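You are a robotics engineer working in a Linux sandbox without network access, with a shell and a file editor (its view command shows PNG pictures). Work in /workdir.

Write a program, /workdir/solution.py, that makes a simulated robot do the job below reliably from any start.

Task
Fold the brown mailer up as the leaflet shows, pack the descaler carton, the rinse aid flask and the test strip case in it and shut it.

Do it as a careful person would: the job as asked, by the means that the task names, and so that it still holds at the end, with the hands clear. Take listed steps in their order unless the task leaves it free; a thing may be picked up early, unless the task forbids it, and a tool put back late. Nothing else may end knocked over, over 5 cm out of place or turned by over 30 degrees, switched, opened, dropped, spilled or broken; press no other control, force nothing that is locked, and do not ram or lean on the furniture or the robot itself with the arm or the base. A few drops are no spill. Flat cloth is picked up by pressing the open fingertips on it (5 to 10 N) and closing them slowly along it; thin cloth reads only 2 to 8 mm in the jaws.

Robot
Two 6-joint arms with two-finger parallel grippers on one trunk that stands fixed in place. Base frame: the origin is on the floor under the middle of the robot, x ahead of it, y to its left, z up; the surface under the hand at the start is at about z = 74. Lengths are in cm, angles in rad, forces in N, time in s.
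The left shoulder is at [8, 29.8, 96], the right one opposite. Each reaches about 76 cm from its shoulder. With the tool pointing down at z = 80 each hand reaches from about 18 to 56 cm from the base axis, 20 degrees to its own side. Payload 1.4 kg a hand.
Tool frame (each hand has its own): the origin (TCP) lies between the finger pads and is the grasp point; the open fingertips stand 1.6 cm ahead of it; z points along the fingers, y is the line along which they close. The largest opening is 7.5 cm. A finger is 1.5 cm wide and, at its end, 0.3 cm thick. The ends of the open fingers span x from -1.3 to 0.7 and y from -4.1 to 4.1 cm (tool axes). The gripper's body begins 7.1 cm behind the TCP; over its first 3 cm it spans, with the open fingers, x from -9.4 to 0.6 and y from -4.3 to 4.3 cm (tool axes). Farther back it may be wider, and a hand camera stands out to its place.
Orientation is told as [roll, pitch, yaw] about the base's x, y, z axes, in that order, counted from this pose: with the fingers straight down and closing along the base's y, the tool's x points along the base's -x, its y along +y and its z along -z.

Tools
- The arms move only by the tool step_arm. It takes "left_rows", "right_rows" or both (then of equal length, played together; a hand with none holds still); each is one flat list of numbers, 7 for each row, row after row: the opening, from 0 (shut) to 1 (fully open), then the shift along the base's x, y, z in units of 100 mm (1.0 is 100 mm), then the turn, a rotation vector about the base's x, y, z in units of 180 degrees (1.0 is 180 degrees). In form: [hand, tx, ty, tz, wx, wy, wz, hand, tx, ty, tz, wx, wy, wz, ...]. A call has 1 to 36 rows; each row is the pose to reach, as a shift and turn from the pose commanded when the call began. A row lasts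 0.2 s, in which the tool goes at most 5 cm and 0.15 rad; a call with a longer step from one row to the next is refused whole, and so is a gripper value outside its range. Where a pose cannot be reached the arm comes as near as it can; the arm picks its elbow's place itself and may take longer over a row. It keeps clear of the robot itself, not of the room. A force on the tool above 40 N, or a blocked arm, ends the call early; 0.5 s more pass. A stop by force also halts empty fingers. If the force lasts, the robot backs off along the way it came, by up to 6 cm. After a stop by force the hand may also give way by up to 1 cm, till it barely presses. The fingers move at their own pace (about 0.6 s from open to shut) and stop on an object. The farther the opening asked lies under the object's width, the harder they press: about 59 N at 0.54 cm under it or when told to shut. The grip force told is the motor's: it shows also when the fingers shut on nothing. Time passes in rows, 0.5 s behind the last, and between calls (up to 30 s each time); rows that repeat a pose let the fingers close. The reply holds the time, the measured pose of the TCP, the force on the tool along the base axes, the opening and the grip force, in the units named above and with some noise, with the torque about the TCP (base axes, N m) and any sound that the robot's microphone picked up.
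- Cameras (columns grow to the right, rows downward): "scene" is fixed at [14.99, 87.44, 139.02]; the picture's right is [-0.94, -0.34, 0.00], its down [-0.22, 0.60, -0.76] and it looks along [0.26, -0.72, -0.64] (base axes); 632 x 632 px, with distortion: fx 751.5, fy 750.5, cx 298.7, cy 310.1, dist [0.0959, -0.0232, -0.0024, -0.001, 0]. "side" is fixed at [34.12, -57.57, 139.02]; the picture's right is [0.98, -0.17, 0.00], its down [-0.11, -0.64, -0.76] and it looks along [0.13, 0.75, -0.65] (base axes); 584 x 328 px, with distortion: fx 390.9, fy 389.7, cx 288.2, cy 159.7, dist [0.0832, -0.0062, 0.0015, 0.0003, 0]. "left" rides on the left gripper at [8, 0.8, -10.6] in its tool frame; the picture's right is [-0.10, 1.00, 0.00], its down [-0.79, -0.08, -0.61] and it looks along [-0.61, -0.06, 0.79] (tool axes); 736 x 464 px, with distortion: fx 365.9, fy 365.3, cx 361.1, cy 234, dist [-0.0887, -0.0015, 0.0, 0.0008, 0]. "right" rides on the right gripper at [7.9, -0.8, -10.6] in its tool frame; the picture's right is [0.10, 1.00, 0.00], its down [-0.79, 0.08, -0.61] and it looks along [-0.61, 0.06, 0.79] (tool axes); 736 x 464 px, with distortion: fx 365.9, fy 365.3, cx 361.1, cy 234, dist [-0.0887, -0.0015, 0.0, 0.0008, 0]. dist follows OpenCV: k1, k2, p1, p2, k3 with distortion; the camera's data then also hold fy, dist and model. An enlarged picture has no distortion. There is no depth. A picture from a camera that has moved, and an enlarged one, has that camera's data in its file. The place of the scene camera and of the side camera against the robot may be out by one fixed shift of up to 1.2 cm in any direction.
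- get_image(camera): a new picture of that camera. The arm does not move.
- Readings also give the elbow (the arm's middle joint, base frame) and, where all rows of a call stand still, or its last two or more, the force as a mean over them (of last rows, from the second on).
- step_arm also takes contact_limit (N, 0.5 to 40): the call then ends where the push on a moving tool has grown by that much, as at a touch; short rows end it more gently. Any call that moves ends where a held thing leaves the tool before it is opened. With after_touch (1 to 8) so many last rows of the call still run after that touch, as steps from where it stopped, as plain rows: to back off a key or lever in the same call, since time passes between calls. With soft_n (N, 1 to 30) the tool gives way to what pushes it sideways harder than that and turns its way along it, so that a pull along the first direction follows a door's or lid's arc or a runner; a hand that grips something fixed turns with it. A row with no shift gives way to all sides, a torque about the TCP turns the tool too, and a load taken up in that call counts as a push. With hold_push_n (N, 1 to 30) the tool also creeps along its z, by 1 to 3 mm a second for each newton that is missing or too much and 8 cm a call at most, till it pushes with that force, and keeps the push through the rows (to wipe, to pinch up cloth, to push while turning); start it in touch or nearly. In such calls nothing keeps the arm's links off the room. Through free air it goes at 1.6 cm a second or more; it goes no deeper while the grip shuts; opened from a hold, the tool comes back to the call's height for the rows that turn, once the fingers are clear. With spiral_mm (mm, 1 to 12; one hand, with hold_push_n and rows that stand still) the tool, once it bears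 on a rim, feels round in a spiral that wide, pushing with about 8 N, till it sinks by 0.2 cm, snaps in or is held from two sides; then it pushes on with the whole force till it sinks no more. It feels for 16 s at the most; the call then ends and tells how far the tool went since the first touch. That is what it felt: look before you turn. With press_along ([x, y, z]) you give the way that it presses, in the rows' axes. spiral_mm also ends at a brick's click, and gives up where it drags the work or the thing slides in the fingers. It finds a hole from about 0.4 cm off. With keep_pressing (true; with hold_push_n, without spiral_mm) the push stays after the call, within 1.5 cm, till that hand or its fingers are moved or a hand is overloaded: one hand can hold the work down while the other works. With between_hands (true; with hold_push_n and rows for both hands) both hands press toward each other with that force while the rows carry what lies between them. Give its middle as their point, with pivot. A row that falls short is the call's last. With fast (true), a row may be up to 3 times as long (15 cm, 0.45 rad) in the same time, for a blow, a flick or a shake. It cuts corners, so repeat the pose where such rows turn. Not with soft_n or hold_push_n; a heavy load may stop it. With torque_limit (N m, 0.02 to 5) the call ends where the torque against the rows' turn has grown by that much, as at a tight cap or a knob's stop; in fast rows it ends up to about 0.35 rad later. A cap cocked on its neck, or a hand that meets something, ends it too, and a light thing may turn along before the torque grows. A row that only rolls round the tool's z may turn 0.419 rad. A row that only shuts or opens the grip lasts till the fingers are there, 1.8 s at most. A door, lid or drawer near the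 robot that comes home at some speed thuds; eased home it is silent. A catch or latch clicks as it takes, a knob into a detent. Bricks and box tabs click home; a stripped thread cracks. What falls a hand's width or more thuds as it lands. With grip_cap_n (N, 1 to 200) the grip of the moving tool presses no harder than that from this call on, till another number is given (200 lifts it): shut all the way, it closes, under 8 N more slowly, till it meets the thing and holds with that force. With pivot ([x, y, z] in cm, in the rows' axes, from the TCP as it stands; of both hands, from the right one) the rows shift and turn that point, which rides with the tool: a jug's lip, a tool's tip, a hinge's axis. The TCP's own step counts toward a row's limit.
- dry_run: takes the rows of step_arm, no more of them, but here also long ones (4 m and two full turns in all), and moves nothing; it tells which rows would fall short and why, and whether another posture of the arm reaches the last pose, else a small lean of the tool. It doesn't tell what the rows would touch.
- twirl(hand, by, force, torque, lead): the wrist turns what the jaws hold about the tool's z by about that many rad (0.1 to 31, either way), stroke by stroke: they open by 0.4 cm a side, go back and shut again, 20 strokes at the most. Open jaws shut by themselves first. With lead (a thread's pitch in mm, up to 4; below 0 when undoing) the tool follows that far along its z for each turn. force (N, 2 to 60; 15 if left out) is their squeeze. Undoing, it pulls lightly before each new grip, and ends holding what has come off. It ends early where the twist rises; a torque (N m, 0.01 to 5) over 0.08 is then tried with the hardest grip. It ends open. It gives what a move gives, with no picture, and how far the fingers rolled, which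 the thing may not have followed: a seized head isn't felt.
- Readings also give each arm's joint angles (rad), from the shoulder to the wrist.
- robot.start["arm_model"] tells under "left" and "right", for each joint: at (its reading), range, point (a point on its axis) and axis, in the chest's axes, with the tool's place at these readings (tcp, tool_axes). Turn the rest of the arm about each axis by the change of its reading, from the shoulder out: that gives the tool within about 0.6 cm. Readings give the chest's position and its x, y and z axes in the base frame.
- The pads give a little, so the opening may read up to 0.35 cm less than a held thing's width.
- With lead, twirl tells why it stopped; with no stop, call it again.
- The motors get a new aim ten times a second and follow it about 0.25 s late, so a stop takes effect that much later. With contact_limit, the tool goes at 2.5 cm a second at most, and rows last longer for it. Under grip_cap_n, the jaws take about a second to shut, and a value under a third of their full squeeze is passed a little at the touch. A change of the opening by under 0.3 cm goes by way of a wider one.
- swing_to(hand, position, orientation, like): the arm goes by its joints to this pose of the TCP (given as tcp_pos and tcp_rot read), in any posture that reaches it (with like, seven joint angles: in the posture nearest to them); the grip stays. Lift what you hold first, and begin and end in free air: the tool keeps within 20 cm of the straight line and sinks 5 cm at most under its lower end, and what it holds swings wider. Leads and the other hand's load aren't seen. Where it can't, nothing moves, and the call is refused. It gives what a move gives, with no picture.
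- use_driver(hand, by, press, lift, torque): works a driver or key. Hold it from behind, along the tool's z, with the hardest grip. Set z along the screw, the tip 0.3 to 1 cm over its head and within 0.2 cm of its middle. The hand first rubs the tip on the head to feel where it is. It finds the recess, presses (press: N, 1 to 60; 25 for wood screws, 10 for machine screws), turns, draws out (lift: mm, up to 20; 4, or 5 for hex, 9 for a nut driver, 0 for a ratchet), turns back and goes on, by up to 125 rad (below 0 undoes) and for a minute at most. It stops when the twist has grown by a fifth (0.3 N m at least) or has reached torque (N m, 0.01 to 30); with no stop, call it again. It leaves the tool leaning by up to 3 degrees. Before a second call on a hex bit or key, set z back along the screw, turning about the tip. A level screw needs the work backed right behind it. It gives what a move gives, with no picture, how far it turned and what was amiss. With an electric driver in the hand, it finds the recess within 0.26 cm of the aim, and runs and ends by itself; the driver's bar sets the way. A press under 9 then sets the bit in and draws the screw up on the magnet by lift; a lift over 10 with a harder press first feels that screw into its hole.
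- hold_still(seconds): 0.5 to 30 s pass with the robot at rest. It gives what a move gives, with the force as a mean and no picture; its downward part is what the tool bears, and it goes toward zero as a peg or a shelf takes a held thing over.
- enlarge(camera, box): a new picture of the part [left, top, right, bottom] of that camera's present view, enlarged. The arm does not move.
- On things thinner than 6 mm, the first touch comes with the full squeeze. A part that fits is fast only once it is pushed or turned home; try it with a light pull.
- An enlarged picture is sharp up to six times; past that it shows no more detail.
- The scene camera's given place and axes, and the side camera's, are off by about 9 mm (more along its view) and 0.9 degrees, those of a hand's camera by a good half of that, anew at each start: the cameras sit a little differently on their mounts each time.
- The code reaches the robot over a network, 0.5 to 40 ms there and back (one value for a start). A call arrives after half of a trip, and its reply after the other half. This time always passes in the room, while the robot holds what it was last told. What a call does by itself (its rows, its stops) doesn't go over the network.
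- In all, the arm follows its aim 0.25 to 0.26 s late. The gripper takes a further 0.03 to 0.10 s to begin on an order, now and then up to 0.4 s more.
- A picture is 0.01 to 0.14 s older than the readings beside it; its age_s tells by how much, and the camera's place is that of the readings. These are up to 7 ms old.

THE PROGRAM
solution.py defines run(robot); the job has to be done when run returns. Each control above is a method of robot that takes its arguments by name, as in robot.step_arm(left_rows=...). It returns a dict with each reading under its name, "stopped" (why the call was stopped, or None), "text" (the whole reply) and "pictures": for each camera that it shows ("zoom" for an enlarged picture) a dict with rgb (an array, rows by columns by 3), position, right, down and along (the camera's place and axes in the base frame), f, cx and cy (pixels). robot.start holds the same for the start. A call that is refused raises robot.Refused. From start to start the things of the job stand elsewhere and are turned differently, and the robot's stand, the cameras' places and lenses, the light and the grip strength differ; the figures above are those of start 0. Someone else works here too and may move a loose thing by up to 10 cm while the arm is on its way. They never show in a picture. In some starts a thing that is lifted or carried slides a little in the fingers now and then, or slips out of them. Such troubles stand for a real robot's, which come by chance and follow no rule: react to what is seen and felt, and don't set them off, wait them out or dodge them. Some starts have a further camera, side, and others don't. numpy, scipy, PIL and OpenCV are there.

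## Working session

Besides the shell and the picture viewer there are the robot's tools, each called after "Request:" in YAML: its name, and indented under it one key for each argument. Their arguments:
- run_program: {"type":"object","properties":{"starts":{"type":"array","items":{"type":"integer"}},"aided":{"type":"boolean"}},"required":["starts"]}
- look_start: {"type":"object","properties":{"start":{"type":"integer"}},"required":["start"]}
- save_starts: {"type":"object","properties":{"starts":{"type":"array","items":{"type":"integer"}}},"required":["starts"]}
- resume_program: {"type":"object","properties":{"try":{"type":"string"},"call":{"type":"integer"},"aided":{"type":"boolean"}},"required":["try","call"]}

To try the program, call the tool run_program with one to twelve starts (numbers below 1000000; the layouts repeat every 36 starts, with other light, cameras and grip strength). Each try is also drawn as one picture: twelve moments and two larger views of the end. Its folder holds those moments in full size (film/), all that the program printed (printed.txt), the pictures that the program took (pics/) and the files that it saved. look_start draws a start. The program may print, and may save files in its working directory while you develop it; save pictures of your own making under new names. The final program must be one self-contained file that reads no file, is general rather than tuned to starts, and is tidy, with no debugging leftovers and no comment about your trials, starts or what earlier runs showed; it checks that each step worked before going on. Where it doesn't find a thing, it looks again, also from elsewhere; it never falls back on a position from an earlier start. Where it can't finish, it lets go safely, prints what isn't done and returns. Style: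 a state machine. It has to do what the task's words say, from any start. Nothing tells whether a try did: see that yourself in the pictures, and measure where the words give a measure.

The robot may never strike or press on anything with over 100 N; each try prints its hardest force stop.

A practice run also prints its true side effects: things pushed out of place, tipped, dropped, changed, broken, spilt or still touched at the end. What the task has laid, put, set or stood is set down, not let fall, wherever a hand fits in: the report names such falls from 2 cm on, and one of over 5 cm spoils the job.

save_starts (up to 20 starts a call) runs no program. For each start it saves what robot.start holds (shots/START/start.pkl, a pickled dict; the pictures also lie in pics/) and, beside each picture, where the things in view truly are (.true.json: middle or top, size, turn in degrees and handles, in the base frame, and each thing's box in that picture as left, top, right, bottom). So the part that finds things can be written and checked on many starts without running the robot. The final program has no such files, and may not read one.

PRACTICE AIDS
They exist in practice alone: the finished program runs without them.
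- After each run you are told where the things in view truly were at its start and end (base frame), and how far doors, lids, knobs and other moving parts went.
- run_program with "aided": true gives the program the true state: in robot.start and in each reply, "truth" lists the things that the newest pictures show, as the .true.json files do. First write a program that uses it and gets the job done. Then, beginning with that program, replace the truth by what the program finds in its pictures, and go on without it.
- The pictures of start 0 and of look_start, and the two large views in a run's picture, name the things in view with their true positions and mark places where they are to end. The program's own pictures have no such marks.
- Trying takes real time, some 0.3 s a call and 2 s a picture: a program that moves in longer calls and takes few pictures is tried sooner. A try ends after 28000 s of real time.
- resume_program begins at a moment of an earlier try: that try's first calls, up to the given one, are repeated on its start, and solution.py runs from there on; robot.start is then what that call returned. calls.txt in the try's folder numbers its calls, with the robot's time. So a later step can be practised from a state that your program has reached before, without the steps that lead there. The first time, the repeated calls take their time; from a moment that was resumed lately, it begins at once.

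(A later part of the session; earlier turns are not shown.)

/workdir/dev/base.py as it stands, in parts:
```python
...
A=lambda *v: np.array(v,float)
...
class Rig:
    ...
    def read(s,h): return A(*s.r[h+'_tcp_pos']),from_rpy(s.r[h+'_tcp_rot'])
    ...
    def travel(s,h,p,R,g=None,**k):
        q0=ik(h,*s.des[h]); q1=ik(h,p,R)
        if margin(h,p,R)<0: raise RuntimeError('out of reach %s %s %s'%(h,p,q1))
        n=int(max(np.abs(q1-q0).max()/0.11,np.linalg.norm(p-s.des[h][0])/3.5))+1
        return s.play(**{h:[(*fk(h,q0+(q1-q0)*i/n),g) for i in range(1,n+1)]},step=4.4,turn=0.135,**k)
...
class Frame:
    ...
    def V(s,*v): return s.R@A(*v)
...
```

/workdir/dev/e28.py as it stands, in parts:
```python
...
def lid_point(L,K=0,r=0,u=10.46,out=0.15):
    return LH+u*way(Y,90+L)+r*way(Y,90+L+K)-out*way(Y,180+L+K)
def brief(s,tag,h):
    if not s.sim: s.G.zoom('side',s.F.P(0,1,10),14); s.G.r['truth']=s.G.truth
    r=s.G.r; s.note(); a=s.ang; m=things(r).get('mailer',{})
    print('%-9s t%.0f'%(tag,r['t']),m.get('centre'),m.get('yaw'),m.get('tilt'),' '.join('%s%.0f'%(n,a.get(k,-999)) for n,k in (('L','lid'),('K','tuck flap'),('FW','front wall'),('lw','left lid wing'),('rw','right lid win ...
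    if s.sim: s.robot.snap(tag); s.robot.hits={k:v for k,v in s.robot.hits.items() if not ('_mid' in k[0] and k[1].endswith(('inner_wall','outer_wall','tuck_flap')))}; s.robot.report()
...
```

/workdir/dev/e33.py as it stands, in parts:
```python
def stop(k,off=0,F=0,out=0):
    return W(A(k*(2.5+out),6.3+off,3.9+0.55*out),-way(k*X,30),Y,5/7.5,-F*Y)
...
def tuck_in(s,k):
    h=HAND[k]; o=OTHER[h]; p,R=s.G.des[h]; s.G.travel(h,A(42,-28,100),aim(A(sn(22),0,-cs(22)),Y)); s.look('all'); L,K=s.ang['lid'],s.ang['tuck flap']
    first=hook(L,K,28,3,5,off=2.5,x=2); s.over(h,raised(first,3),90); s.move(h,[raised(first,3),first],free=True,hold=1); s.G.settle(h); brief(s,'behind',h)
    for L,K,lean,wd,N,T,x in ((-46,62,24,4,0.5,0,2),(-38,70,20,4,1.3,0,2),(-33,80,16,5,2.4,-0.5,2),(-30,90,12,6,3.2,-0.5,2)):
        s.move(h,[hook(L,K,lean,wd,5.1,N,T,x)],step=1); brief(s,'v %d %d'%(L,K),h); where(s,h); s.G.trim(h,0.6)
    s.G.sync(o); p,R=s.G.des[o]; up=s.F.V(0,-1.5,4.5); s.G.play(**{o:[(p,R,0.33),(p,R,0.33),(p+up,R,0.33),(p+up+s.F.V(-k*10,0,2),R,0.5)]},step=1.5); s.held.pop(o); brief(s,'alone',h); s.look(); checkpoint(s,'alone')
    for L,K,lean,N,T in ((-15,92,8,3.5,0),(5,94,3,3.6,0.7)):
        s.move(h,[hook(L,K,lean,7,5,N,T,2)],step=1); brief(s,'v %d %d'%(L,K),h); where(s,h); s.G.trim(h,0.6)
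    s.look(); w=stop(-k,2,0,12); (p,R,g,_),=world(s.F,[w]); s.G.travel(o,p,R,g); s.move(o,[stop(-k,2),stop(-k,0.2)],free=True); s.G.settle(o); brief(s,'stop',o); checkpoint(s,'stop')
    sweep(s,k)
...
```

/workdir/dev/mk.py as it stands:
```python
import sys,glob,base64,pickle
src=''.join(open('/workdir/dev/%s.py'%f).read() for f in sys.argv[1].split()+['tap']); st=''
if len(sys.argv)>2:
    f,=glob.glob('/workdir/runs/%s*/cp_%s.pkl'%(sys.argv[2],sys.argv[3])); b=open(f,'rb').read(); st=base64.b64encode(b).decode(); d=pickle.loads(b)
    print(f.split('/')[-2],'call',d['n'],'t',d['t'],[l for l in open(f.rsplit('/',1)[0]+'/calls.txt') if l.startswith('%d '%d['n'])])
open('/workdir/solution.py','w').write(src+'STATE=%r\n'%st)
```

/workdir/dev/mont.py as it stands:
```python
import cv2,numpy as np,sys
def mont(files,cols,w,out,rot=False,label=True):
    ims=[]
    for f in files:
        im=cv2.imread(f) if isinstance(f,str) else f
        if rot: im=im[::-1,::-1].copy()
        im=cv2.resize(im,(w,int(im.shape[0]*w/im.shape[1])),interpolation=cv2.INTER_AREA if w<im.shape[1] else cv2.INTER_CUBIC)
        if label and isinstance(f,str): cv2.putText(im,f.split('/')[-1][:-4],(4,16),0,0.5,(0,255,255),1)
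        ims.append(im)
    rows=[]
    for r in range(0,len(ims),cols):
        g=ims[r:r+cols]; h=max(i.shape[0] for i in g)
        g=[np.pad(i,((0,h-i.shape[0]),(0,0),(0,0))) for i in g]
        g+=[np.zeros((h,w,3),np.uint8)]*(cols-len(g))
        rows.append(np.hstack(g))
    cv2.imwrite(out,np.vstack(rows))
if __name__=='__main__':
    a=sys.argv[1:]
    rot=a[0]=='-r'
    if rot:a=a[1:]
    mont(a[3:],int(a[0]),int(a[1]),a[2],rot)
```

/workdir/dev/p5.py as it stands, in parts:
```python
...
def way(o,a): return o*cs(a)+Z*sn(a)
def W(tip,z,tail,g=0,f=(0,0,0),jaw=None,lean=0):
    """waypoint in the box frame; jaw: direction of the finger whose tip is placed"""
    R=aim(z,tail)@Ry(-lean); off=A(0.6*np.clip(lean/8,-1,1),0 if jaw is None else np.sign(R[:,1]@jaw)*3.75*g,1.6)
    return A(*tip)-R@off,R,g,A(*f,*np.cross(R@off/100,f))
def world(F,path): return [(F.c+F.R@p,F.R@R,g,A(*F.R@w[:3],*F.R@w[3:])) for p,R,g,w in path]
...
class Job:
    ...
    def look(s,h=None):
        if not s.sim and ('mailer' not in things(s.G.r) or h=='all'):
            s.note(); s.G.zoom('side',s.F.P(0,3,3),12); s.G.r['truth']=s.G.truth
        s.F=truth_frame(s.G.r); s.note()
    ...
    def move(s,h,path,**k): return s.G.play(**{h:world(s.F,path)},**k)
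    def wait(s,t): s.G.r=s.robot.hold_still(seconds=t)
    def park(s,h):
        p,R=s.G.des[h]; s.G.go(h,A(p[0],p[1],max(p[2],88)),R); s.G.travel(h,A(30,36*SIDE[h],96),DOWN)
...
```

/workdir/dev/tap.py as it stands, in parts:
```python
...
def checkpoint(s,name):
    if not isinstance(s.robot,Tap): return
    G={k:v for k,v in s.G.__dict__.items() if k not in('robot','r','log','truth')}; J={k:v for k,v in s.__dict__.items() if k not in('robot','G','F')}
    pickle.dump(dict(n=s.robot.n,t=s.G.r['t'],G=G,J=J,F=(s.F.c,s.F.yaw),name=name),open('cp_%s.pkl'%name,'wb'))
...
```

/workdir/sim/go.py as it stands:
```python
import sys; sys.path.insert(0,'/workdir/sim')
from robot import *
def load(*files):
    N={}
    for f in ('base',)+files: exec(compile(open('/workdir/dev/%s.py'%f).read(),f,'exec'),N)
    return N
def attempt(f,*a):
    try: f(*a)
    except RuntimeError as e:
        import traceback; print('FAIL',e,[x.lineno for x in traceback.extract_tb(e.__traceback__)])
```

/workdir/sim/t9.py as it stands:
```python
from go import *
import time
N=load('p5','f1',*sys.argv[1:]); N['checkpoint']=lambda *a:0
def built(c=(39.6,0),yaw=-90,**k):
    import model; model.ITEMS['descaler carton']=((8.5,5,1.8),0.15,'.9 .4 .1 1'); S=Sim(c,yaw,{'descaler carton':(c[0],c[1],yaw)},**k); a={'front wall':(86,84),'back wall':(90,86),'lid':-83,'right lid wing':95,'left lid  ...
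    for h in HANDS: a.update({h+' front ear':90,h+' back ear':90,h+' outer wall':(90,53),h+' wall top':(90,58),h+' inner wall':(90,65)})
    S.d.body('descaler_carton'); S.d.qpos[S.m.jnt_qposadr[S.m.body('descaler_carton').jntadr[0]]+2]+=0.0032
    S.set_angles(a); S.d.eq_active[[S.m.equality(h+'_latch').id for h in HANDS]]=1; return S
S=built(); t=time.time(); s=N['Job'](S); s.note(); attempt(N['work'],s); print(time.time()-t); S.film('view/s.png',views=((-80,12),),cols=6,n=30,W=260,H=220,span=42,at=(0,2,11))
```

View /workdir/view/s.png

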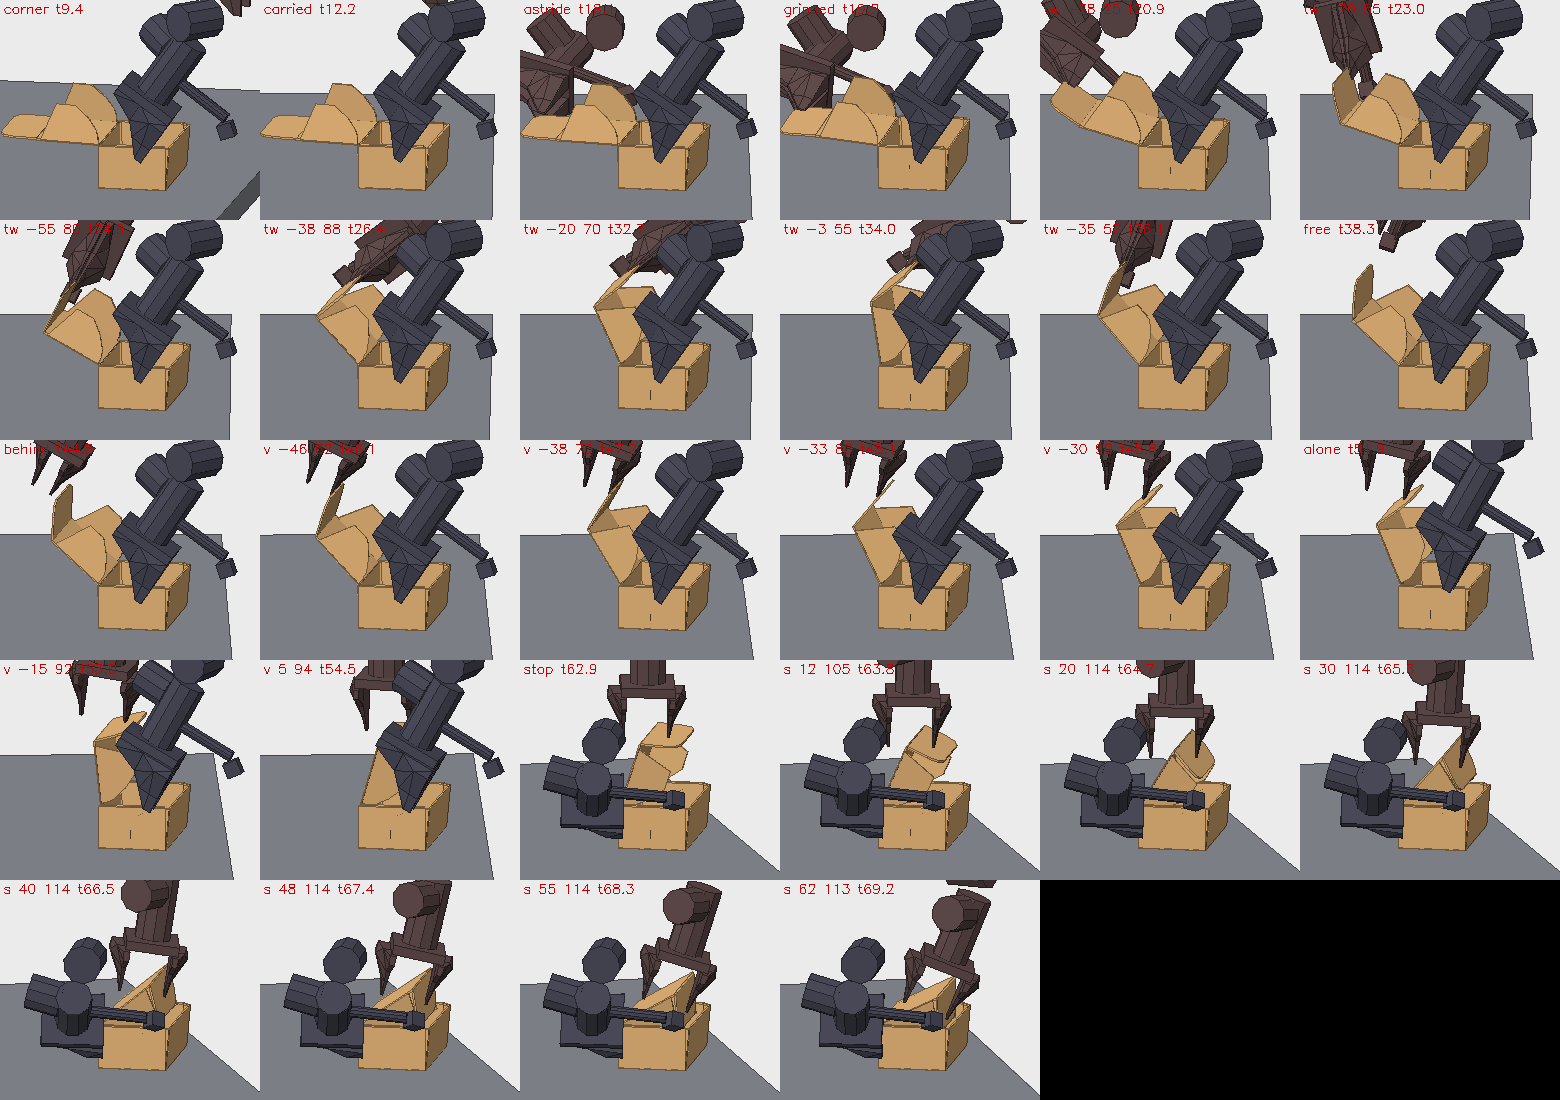

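```bash
cd /workdir; python - <<'E'
s=open('dev/e33.py').read()
s=s.replace("(p+up+s.F.V(-k*10,0,2),R,0.5)]},step=1.5)","(p+up+s.F.V(-k*9,3,2),R,0.5)]},step=1.5)")
s=s.replace("s.look(); w=stop(-k,2,0,12); (p,R,g,_),=world(s.F,[w]); s.G.travel(o,p,R,g); s.move(o,[stop(-k,2),stop(-k,0.2)],free=True)","s.look(); s.move(o,[W(A(-k*19,4,11),-way(-k*X,60),Y,5/7.5,lean=10),stop(-k,2,0,10),stop(-k,2),stop(-k,0.2)],free=True)")
open('dev/e33.py','w').write(s)
E
sim/run sim/t9.py e28 e32 e33 | tail -22; sim/run dev/mk.py "base p5 f1 e28 e32 e33" 054 creased
```

```text
      r 3.7 off 0.2 left e [-0.5  0.5  0.2] [-3. -5.  7.]
alone     t52 [35.6, -5.4, 74.1] -102 0 L-23 K76 FW85 lw102 rw95 e [ 0.1  0.  -0.2] F [ 14. -12.  -3.]
v -15 92  t53 [35.5, -5.4, 74.1] -102 0 L-7 K80 FW85 lw102 rw95 e [ 0.2  0.1 -0. ] F [-13.  12.   9.]
      r 3.6 off 0.1 left e [1.2 1.8 1.9] [ 4.  7. -4.]
v 5 94    t54 [35.5, -5.4, 74.1] -102 0 L15 K78 FW85 lw102 rw95 e [0.2 0.4 0.1] F [-13.  10.   9.]
      r 3.5 off 0.0 left e [1.2 1.8 1.9] [ 4.  7. -4.]
stop      t62 [35.0, -5.4, 74.1] -101 0 L14 K80 FW85 lw102 rw95 e [0.7 0.8 1.3] F [-1. 18. -4.]
s 12 105  t63 [34.9, -5.4, 74.1] -101 0 L22 K93 FW85 lw102 rw95 e [0.  0.8 0. ] F [-13.   7.  10.]
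      r 3.5 off 0.1 left e [0.7 0.6 1.3] [-2. 21. -5.]
s 20 114  t64 [34.9, -5.4, 74.1] -101 0 L29 K112 FW85 lw102 rw95 e [0.  0.6 0.1] F [-11.   4.  10.]
      r 3.5 off 0.2 left e [0.7 0.6 1.3] [-2. 21. -5.]
s 30 114  t65 [34.9, -5.4, 74.1] -101 0 L39 K116 FW85 lw102 rw95 e [-0.   0.3  0.1] F [-12.   2.   9.]
      r 3.5 off 0.2 left e [0.7 0.6 1.3] [-2. 19. -4.]
s 40 114  t66 [34.9, -5.4, 74.1] -100 0 L49 K116 FW85 lw102 rw95 e [-0.1  0.4  0.1] F [-12.  -0.   7.]
      r 3.4 off 0.2 left e [0.6 0.6 1.3] [-1. 17. -3.]
s 48 114  t67 [34.9, -5.5, 74.1] -100 0 L58 K116 FW85 lw102 rw95 e [-0.2  0.4  0.2] F [-11.  -2.   5.]
      r 3.4 off 0.3 left e [0.7 0.6 1.3] [-1. 16. -3.]
s 55 114  t68 [34.9, -5.5, 74.1] -99 0 L65 K116 FW85 lw102 rw95 e [-0.3  0.3  0.2] F [-11.  -3.   3.]
      r 3.5 off 0.3 left e [0.6 0.6 1.3] [-1. 15. -3.]
s 62 113  t69 [35.0, -6.0, 74.1] -94 0 L71 K116 FW85 lw102 rw95 e [-1.1 -0.1  0. ] F [-8. -4.  3.]
      r 3.5 off 0.3 left e [0.6 0.6 1.3] [-1. 15. -3.]
12.850989818572998
054_start20 call 422 t 729.9 ['422 729.9 s enlarge\n']
```

Request:
resume_program:
  try: "054_start20"
  call: 422
  aided: true

```text
start 20: the program ran to its end; ended at 766 s after 60 calls; force stops 0; side effects: kit box flap is still touched; kit box left dust is still touched; kit box left roll is still touched; picture: runs/055_start20/film.png
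truly, at the start (base frame, cm): brown mailer middle [41.6, -2.1, 74.1], turned -83.0 degrees; descaler carton middle [42.7, -38.3, 74.9], turned -108.0 degrees; brown mailer inside top [42.0, -2.0, 74.3], turned -83.0 degrees; rinse aid flask middle [62.6, 20.5, 75.0], turned 138.0 degrees; test strip case middle [63.7, -33.5, 74.8], turned 97.0 degrees; brown mailer right front ear middle [34.5, -15.0, 74.1], turned to -0.0 degrees (shut 90.0, open 0.0); brown mailer front wall middle [32.9, -3.2, 74.1], turned to -0.0 degrees (shut 90.0, open 0.0); brown mailer right outer wall middle [43.3, -15.3, 74.1], turned to -0.0 degrees (shut 90.0, open 0.0); brown mailer right wall top middle [43.7, -19.0, 74.1], turned to 0.0 degrees (shut 90.0, open 0.0); brown mailer right inner wall middle [44.2, -22.7, 74.1], turned to 0.0 degrees (shut 90.0, open 0.0); brown mailer right back ear middle [51.7, -12.8, 74.1], turned to 0.0 degrees (shut 90.0, open 0.0); brown mailer left inner wall middle [39.1, 18.6, 74.1], turned to 0.0 degrees (shut 90.0, open 0.0); cream pot middle [63.3, 61.0, 77.1], turned 90.0 degrees; brown mailer left front ear middle [31.5, 8.6, 74.1], turned to -0.0 degrees (shut 90.0, open 0.0); brown mailer back wall middle [50.4, -1.0, 74.1], turned to -0.0 degrees (shut 90.0, open 0.0); brown mailer left wall top middle [39.5, 14.9, 74.1], turned to 0.0 degrees (shut 90.0, open 0.0)
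truly, at the end (base frame, cm): brown mailer middle [34.5, -11.5, 74.1], turned -106.0 degrees; descaler carton middle [42.7, -38.3, 74.9], turned -108.0 degrees; rinse aid flask middle [62.6, 20.5, 75.0], turned 138.0 degrees; test strip case middle [63.7, -33.5, 74.8], turned 97.0 degrees; brown mailer lid middle [35.0, -11.6, 82.7], turned to 72.6 degrees (shut 90.0, open 0.0); brown mailer left lid wing middle [36.5, -3.8, 80.4], turned to 106.5 degrees (shut 90.0, open 0.0); brown mailer tuck flap middle [30.6, -10.4, 81.2], turned to 114.6 degrees (shut 90.0, open 0.0); brown mailer left wall top middle [37.1, -2.3, 81.1], turned to 83.3 degrees (shut 90.0, open 0.0); brown mailer left outer wall middle [37.2, -2.0, 77.6], turned to 89.5 degrees (shut 90.0, open 0.0); brown mailer left inner wall middle [37.0, -2.7, 77.7], turned to 96.1 degrees (shut 90.0, open 0.0); brown mailer left front ear middle [34.0, -1.5, 77.6], turned to 89.4 degrees (shut 90.0, open 0.0); brown mailer front wall middle [29.1, -9.9, 77.6], turned to 85.6 degrees (shut 90.0, open 0.0); brown mailer back wall middle [39.8, -13.0, 77.6], turned to 89.2 degrees (shut 90.0, open 0.0); brown mailer right lid wing middle [31.9, -19.7, 80.3], turned to 91.9 degrees (shut 90.0, open 0.0); brown mailer right wall top middle [31.9, -20.7, 81.1], turned to 89.8 degrees (shut 90.0, open 0.0); brown mailer right inner wall middle [32.0, -20.3, 77.7], turned to 89.6 degrees (shut 90.0, open 0.0)
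truly, parts that move: brown mailer right front ear turns from 90 (shut) to 0 (open) degrees: -0 at the start, -0 to -0 on the way, -0 at the end; brown mailer front wall turns from 90 (shut) to 0 (open) degrees: -0 at the start, -0 to 85.6 on the way, 85.6 at the end; brown mailer right outer wall turns from 90 (shut) to 0 (open) degrees: -0 at the start, -0 to -0 on the way, -0 at the end; brown mailer right wall top turns from 90 (shut) to 0 (open) degrees: 0 at the start, 0 to 89.9 on the way, 89.8 at the end; brown mailer right inner wall turns from 90 (shut) to 0 (open) degrees: 0 at the start, 0 to 89.6 on the way, 89.6 at the end; brown mailer right back ear turns from 90 (shut) to 0 (open) degrees: 0 at the start, 0 to 0 on the way, 0 at the end; brown mailer left inner wall turns from 90 (shut) to 0 (open) degrees: 0 at the start, 0 to 97.6 on the way, 96.1 at the end; brown mailer left front ear turns from 90 (shut) to 0 (open) degrees: -0 at the start, -0 to 90 on the way, 89.4 at the end
resumed creased 729.9 729.9
behind    t740 [36.1, -4.8, 74.2] -101.0 0 L-55 K54 FW86 lw102 rw92 e [-0.8  0.2  0. ] F [ 1. -1.  1.]
v -46 62  t742 [36.1, -4.8, 74.2] -101.0 0 L-42 K63 FW86 lw102 rw92 e [-0.7  0.2 -0.1] F [-4.  4.  2.]
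      r 4.4 off 1.1 left e [0.  0.5 0.1] [1. 0. 3.]
v -38 70  t743 [36.1, -4.8, 74.2] -101.0 0 L-32 K66 FW86 lw102 rw92 e [-0.7  0.4  0.1] F [1. 0. 0.]
      r 4.2 off 0.5 left e [0.  0.5 0.1] [-0.  0.  4.]
v -33 80  t744 [36.1, -4.8, 74.2] -101.0 0 L-26 K85 FW86 lw102 rw92 e [-0.7  0.7  0.7] F [ 4. -1.  1.]
      r 3.9 off 0.5 left e [-0.   0.5  0.1] [0. 0. 3.]
v -30 90  t746 [36.1, -4.8, 74.1] -101.0 0 L-25 K97 FW86 lw102 rw92 e [-0.8  0.3  0.8] F [ 4. -1.  2.]
      r 4.0 off 0.4 left e [0.  0.5 0.1] [-1. -0.  5.]
alone     t749 [36.0, -4.7, 74.1] -101.0 0 L-21 K98 FW86 lw102 rw92 e [-0.7  1.   0.9] F [ 2. -2.  3.]
v -15 92  t750 [36.0, -4.7, 74.1] -101.0 0 L0 K95 FW86 lw102 rw92 e [-0.7  1.6  1.2] F [-4.  2.  2.]
      r 3.8 off 0.4 left e [1.2 2.  1.1] [ 1.  2. -1.]
v 5 94    t752 [36.7, -5.3, 74.1] -98.0 0 L24 K80 FW86 lw102 rw92 e [-1.3  1.2  1.1] F [-4.  3.  1.]
      r 3.8 off 0.5 left e [1.2 2.1 1.2] [ 1.  2. -1.]
stop      t760 [33.8, -10.3, 74.1] -113.0 0 L26 K76 FW86 lw106 rw92 e [ 0.4  1.2 -1. ] F [-5.  0.  7.]
s 12 105  t761 [34.0, -11.0, 74.1] -110.0 0 L31 K90 FW86 lw106 rw92 e [-1.9  2.1  0.5] F [-2. -2.  4.]
      r 2.3 off 0.3 left e [ 0.1  1.  -1.2] [-2.  7.  3.]
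s 20 114  t762 [34.2, -11.1, 74.2] -109.0 0 L40 K106 FW86 lw106 rw92 e [-1.8  1.9  0.5] F [ 0. -3.  5.]
      r 2.1 off 0.2 left e [ 0.1  1.1 -1.1] [-3.  7.  4.]
s 30 114  t763 [34.5, -11.5, 74.2] -106.0 0 L51 K115 FW86 lw106 rw92 e [-1.5  1.2  1.2] F [-0. -2.  4.]
      r 2.5 off 0.1 left e [ 0.1  1.1 -1.1] [-3.  7.  4.]
s 40 114  t764 [34.5, -11.5, 74.1] -106.0 0 L57 K115 FW86 lw106 rw92 e [-1.1  0.7  0.8] F [-1. -2.  3.]
      r 2.7 off -0.1 left e [ 0.1  1.2 -1.2] [-3.  6.  4.]
s 48 114  t764 [34.5, -11.5, 74.1] -106.0 0 L63 K115 FW86 lw106 rw92 e [-0.7  0.5  0.7] F [-1. -5.  2.]
      r 3.0 off -0.2 left e [ 0.1  1.3 -1.1] [-4.  5.  5.]
s 55 114  t765 [34.5, -11.5, 74.1] -106.0 0 L68 K115 FW86 lw106 rw92 e [-0.5  0.3  0.3] F [-2. -5.  1.]
      r 3.1 off -0.2 left e [ 0.1  1.3 -1.2] [-4.  9.  5.]
s 62 113  t766 [34.5, -11.5, 74.1] -106.0 0 L73 K115 FW86 lw106 rw92 e [-0.2  0.1  0.2] F [-1. -6.  1.]
      r 3.4 off -0.2 left e [ 0.1  1.3 -1.2] [-3.  7.  5.]
```

```bash
cd /workdir; cat > dev/e34.py <<'E'
def heel(L,lean,width,F,u=5,x=2,off=0): return W(lid_point(L,0,0,u,0.15+off)+x*X,-way(Y,90+lean),-X,width/7.5,-F*Z,Y)
def work(s):
    h='right'; o='left'; s.look('all'); s.G.bias[h][:]=0
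    s.move(h,[heel(73,14,6.5,4)],step=0.7); brief(s,'heel',h); s.move(h,[heel(78,2,7.5,7)],step=0.7); brief(s,'off',h)
    s.move(o,[stop(-1,1.5,0,0),stop(-1,2,0,10)]); brief(s,'clear',h); s.look()
    for L,F in ((84,10),(90,13),(90,20)): s.move(h,[heel(L,0,7.5,F)],step=0.5); brief(s,'down %d'%F,h)
    checkpoint(s,'shut'); s.wait(10); brief(s,'held',h)
    for off in (0,0.5,1,2,4,8): s.move(h,[heel(90,0,7.5,0,off=off)],step=1); brief(s,'up %.1f'%off,h)
    s.park(h); s.park(o); s.look('all'); brief(s,'shut',h); s.wait(20); s.look('all'); brief(s,'later',h)
E
sim/run dev/mk.py "base p5 f1 e28 e32 e33 e34" 055 entered
```

```text
055_start20 call 482 t 766.4 ['482 766.4 s enlarge\n']
```

Request:
resume_program:
  try: "055_start20"
  call: 482
  aided: true

```text
start 20: the program ran to its end; ended at 823 s after 54 calls; force stops 0; side effects: none; picture: runs/056_start20/film.png
truly, at the start (base frame, cm): brown mailer middle [41.6, -2.1, 74.1], turned -83.0 degrees; descaler carton middle [42.7, -38.3, 74.9], turned -108.0 degrees; brown mailer inside top [42.0, -2.0, 74.3], turned -83.0 degrees; rinse aid flask middle [62.6, 20.5, 75.0], turned 138.0 degrees; test strip case middle [63.7, -33.5, 74.8], turned 97.0 degrees; brown mailer right front ear middle [34.5, -15.0, 74.1], turned to -0.0 degrees (shut 90.0, open 0.0); brown mailer front wall middle [32.9, -3.2, 74.1], turned to -0.0 degrees (shut 90.0, open 0.0); brown mailer right outer wall middle [43.3, -15.3, 74.1], turned to -0.0 degrees (shut 90.0, open 0.0); brown mailer right wall top middle [43.7, -19.0, 74.1], turned to 0.0 degrees (shut 90.0, open 0.0); brown mailer right inner wall middle [44.2, -22.7, 74.1], turned to 0.0 degrees (shut 90.0, open 0.0); brown mailer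 right back ear middle [51.7, -12.8, 74.1], turned to 0.0 degrees (shut 90.0, open 0.0); brown mailer left inner wall middle [39.1, 18.6, 74.1], turned to 0.0 degrees (shut 90.0, open 0.0); cream pot middle [63.3, 61.0, 77.1], turned 90.0 degrees; brown mailer left front ear middle [31.5, 8.6, 74.1], turned to -0.0 degrees (shut 90.0, open 0.0); brown mailer back wall middle [50.4, -1.0, 74.1], turned to -0.0 degrees (shut 90.0, open 0.0); brown mailer left wall top middle [39.5, 14.9, 74.1], turned to 0.0 degrees (shut 90.0, open 0.0)
truly, at the end (base frame, cm): brown mailer middle [31.4, -18.9, 74.1], turned -108.0 degrees; descaler carton middle [42.7, -38.3, 74.9], turned -108.0 degrees; rinse aid flask middle [62.6, 20.5, 75.0], turned 138.0 degrees; test strip case middle [63.7, -33.5, 74.8], turned 97.0 degrees; brown mailer right wall top middle [28.5, -28.0, 81.1], turned to 89.7 degrees (shut 90.0, open 0.0); brown mailer right lid wing middle [29.2, -27.2, 78.3], turned to 91.9 degrees (shut 90.0, open 0.0); brown mailer right outer wall middle [28.4, -28.3, 77.6], turned to 89.6 degrees (shut 90.0, open 0.0); brown mailer right inner wall middle [28.7, -27.6, 77.7], turned to 89.7 degrees (shut 90.0, open 0.0); brown mailer right front ear middle [25.3, -27.0, 77.7], turned to 89.5 degrees (shut 90.0, open 0.0); brown mailer lid middle [31.7, -19.0, 80.8], turned to 93.3 degrees (shut 90.0, open 0.0); brown mailer back wall middle [36.6, -20.6, 77.6], turned to 89.2 degrees (shut 90.0, open 0.0); brown mailer tuck flap middle [26.6, -17.4, 77.5], turned to 86.0 degrees (shut 90.0, open 0.0); brown mailer front wall middle [25.9, -17.2, 77.6], turned to 83.6 degrees (shut 90.0, open 0.0); brown mailer left wall top middle [34.3, -9.8, 81.1], turned to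 83.5 degrees (shut 90.0, open 0.0); brown mailer left lid wing middle [34.3, -11.2, 78.3], turned to 101.7 degrees (shut 90.0, open 0.0); brown mailer left inner wall middle [34.2, -10.2, 77.7], turned to 95.9 degrees (shut 90.0, open 0.0)
truly, parts that move: brown mailer right front ear turns from 90 (shut) to 0 (open) degrees: -0 at the start, -0 to 89.5 on the way, 89.5 at the end; brown mailer front wall turns from 90 (shut) to 0 (open) degrees: -0 at the start, -0 to 85.6 on the way, 83.6 at the end; brown mailer right outer wall turns from 90 (shut) to 0 (open) degrees: -0 at the start, -0 to 89.6 on the way, 89.6 at the end; brown mailer right wall top turns from 90 (shut) to 0 (open) degrees: 0 at the start, 0 to 89.8 on the way, 89.7 at the end; brown mailer right inner wall turns from 90 (shut) to 0 (open) degrees: 0 at the start, 0 to 89.7 on the way, 89.7 at the end; brown mailer right back ear turns from 90 (shut) to 0 (open) degrees: 0 at the start, 0 to 0 on the way, 0 at the end; brown mailer left inner wall turns from 90 (shut) to 0 (open) degrees: 0 at the start, 0 to 97.6 on the way, 95.9 at the end; brown mailer left front ear turns from 90 (shut) to 0 (open) degrees: -0 at the start, -0 to 90 on the way, 89.4 at the end
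resumed entered 766.4 766.4
heel      t770 [34.4, -14.4, 74.1] -93.0 0 L76 K97 FW84 lw102 rw92 e [ 1.1 -0.2  0.2] F [-4.  1.  2.]
off       t771 [33.8, -14.6, 74.1] -93.0 0 L85 K93 FW84 lw102 rw92 e [ 0.5 -0.7  0.8] F [ 1. -1.  4.]
clear     t773 [33.1, -15.7, 74.1] -107.0 0 L91 K88 FW84 lw102 rw92 e [-0.2  0.1  1. ] F [1. 1. 2.]
down 10   t775 [31.4, -18.8, 74.1] -108.0 0 L93 K86 FW84 lw102 rw92 e [0.4 0.5 0.7] F [-5.  0.  6.]
down 13   t776 [31.4, -18.8, 74.1] -108.0 0 L93 K86 FW84 lw102 rw92 e [0.5 0.5 0.3] F [-0. -4. 20.]
down 20   t777 [31.4, -18.8, 74.1] -108.0 0 L93 K86 FW84 lw102 rw92 e [0.4 0.5 0.5] F [-2. -3. 24.]
held      t788 [31.4, -18.8, 74.1] -108.0 0 L93 K86 FW84 lw102 rw92 e [0.4 0.5 0.5] F [-2. -2. 24.]
up 0.0    t789 [31.4, -18.8, 74.1] -108.0 0 L93 K86 FW84 lw102 rw92 e [0.3 0.3 0.2] F [-2. -3.  8.]
up 0.5    t790 [31.4, -18.9, 74.1] -108.0 0 L93 K86 FW84 lw102 rw92 e [-0.3  0.3  0.6] F [-2.  0. -1.]
up 1.0    t791 [31.4, -18.9, 74.1] -108.0 0 L93 K86 FW84 lw102 rw92 e [-0.5  0.4  0.4] F [-1. -0. -0.]
up 2.0    t792 [31.4, -18.9, 74.1] -108.0 0 L93 K86 FW84 lw102 rw92 e [-0.2  0.3  0.4] F [-1. -1. -3.]
up 4.0    t792 [31.4, -18.9, 74.1] -108.0 0 L93 K86 FW84 lw102 rw92 e [-0.2  0.2  0.2] F [ 0. -0. -0.]
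up 8.0    t794 [31.4, -18.9, 74.1] -108.0 0 L93 K86 FW84 lw102 rw92 e [-0.4  0.3  0.3] F [ 0.  0. -1.]
shut      t802 [31.4, -18.9, 74.1] -108.0 0 L93 K86 FW84 lw102 rw92 e [-0.9  0.6  0.2] F [-1. -1. -0.]
later     t823 [31.4, -18.9, 74.1] -108.0 0 L93 K86 FW84 lw102 rw92 e [-0.9  0.5 -0.1] F [ 1.  1. -2.]
```

```bash
cd /workdir; ls runs/055_start20/pics | grep zoom.png | tr '\n' ' '; sim/run dev/mont.py 5 320 view/m.png $(ls runs/055_start20/pics/*_zoom.png | tail -12) $(ls runs/056_start20/pics/*_zoom.png | sed -n '2p;3p;4p;6p;8p;12p;17p;19p')
```

```text
492_zoom.png 496_zoom.png 504_zoom.png 507_zoom.png 510_zoom.png 513_zoom.png 516_zoom.png 519_zoom.png 522_zoom.png 525_zoom.png 532_zoom.png 535_zoom.png 538_zoom.png 541_zoom.png 544_zoom.png 547_zoom.png 550_zoom.png 553_zoom.png 
```

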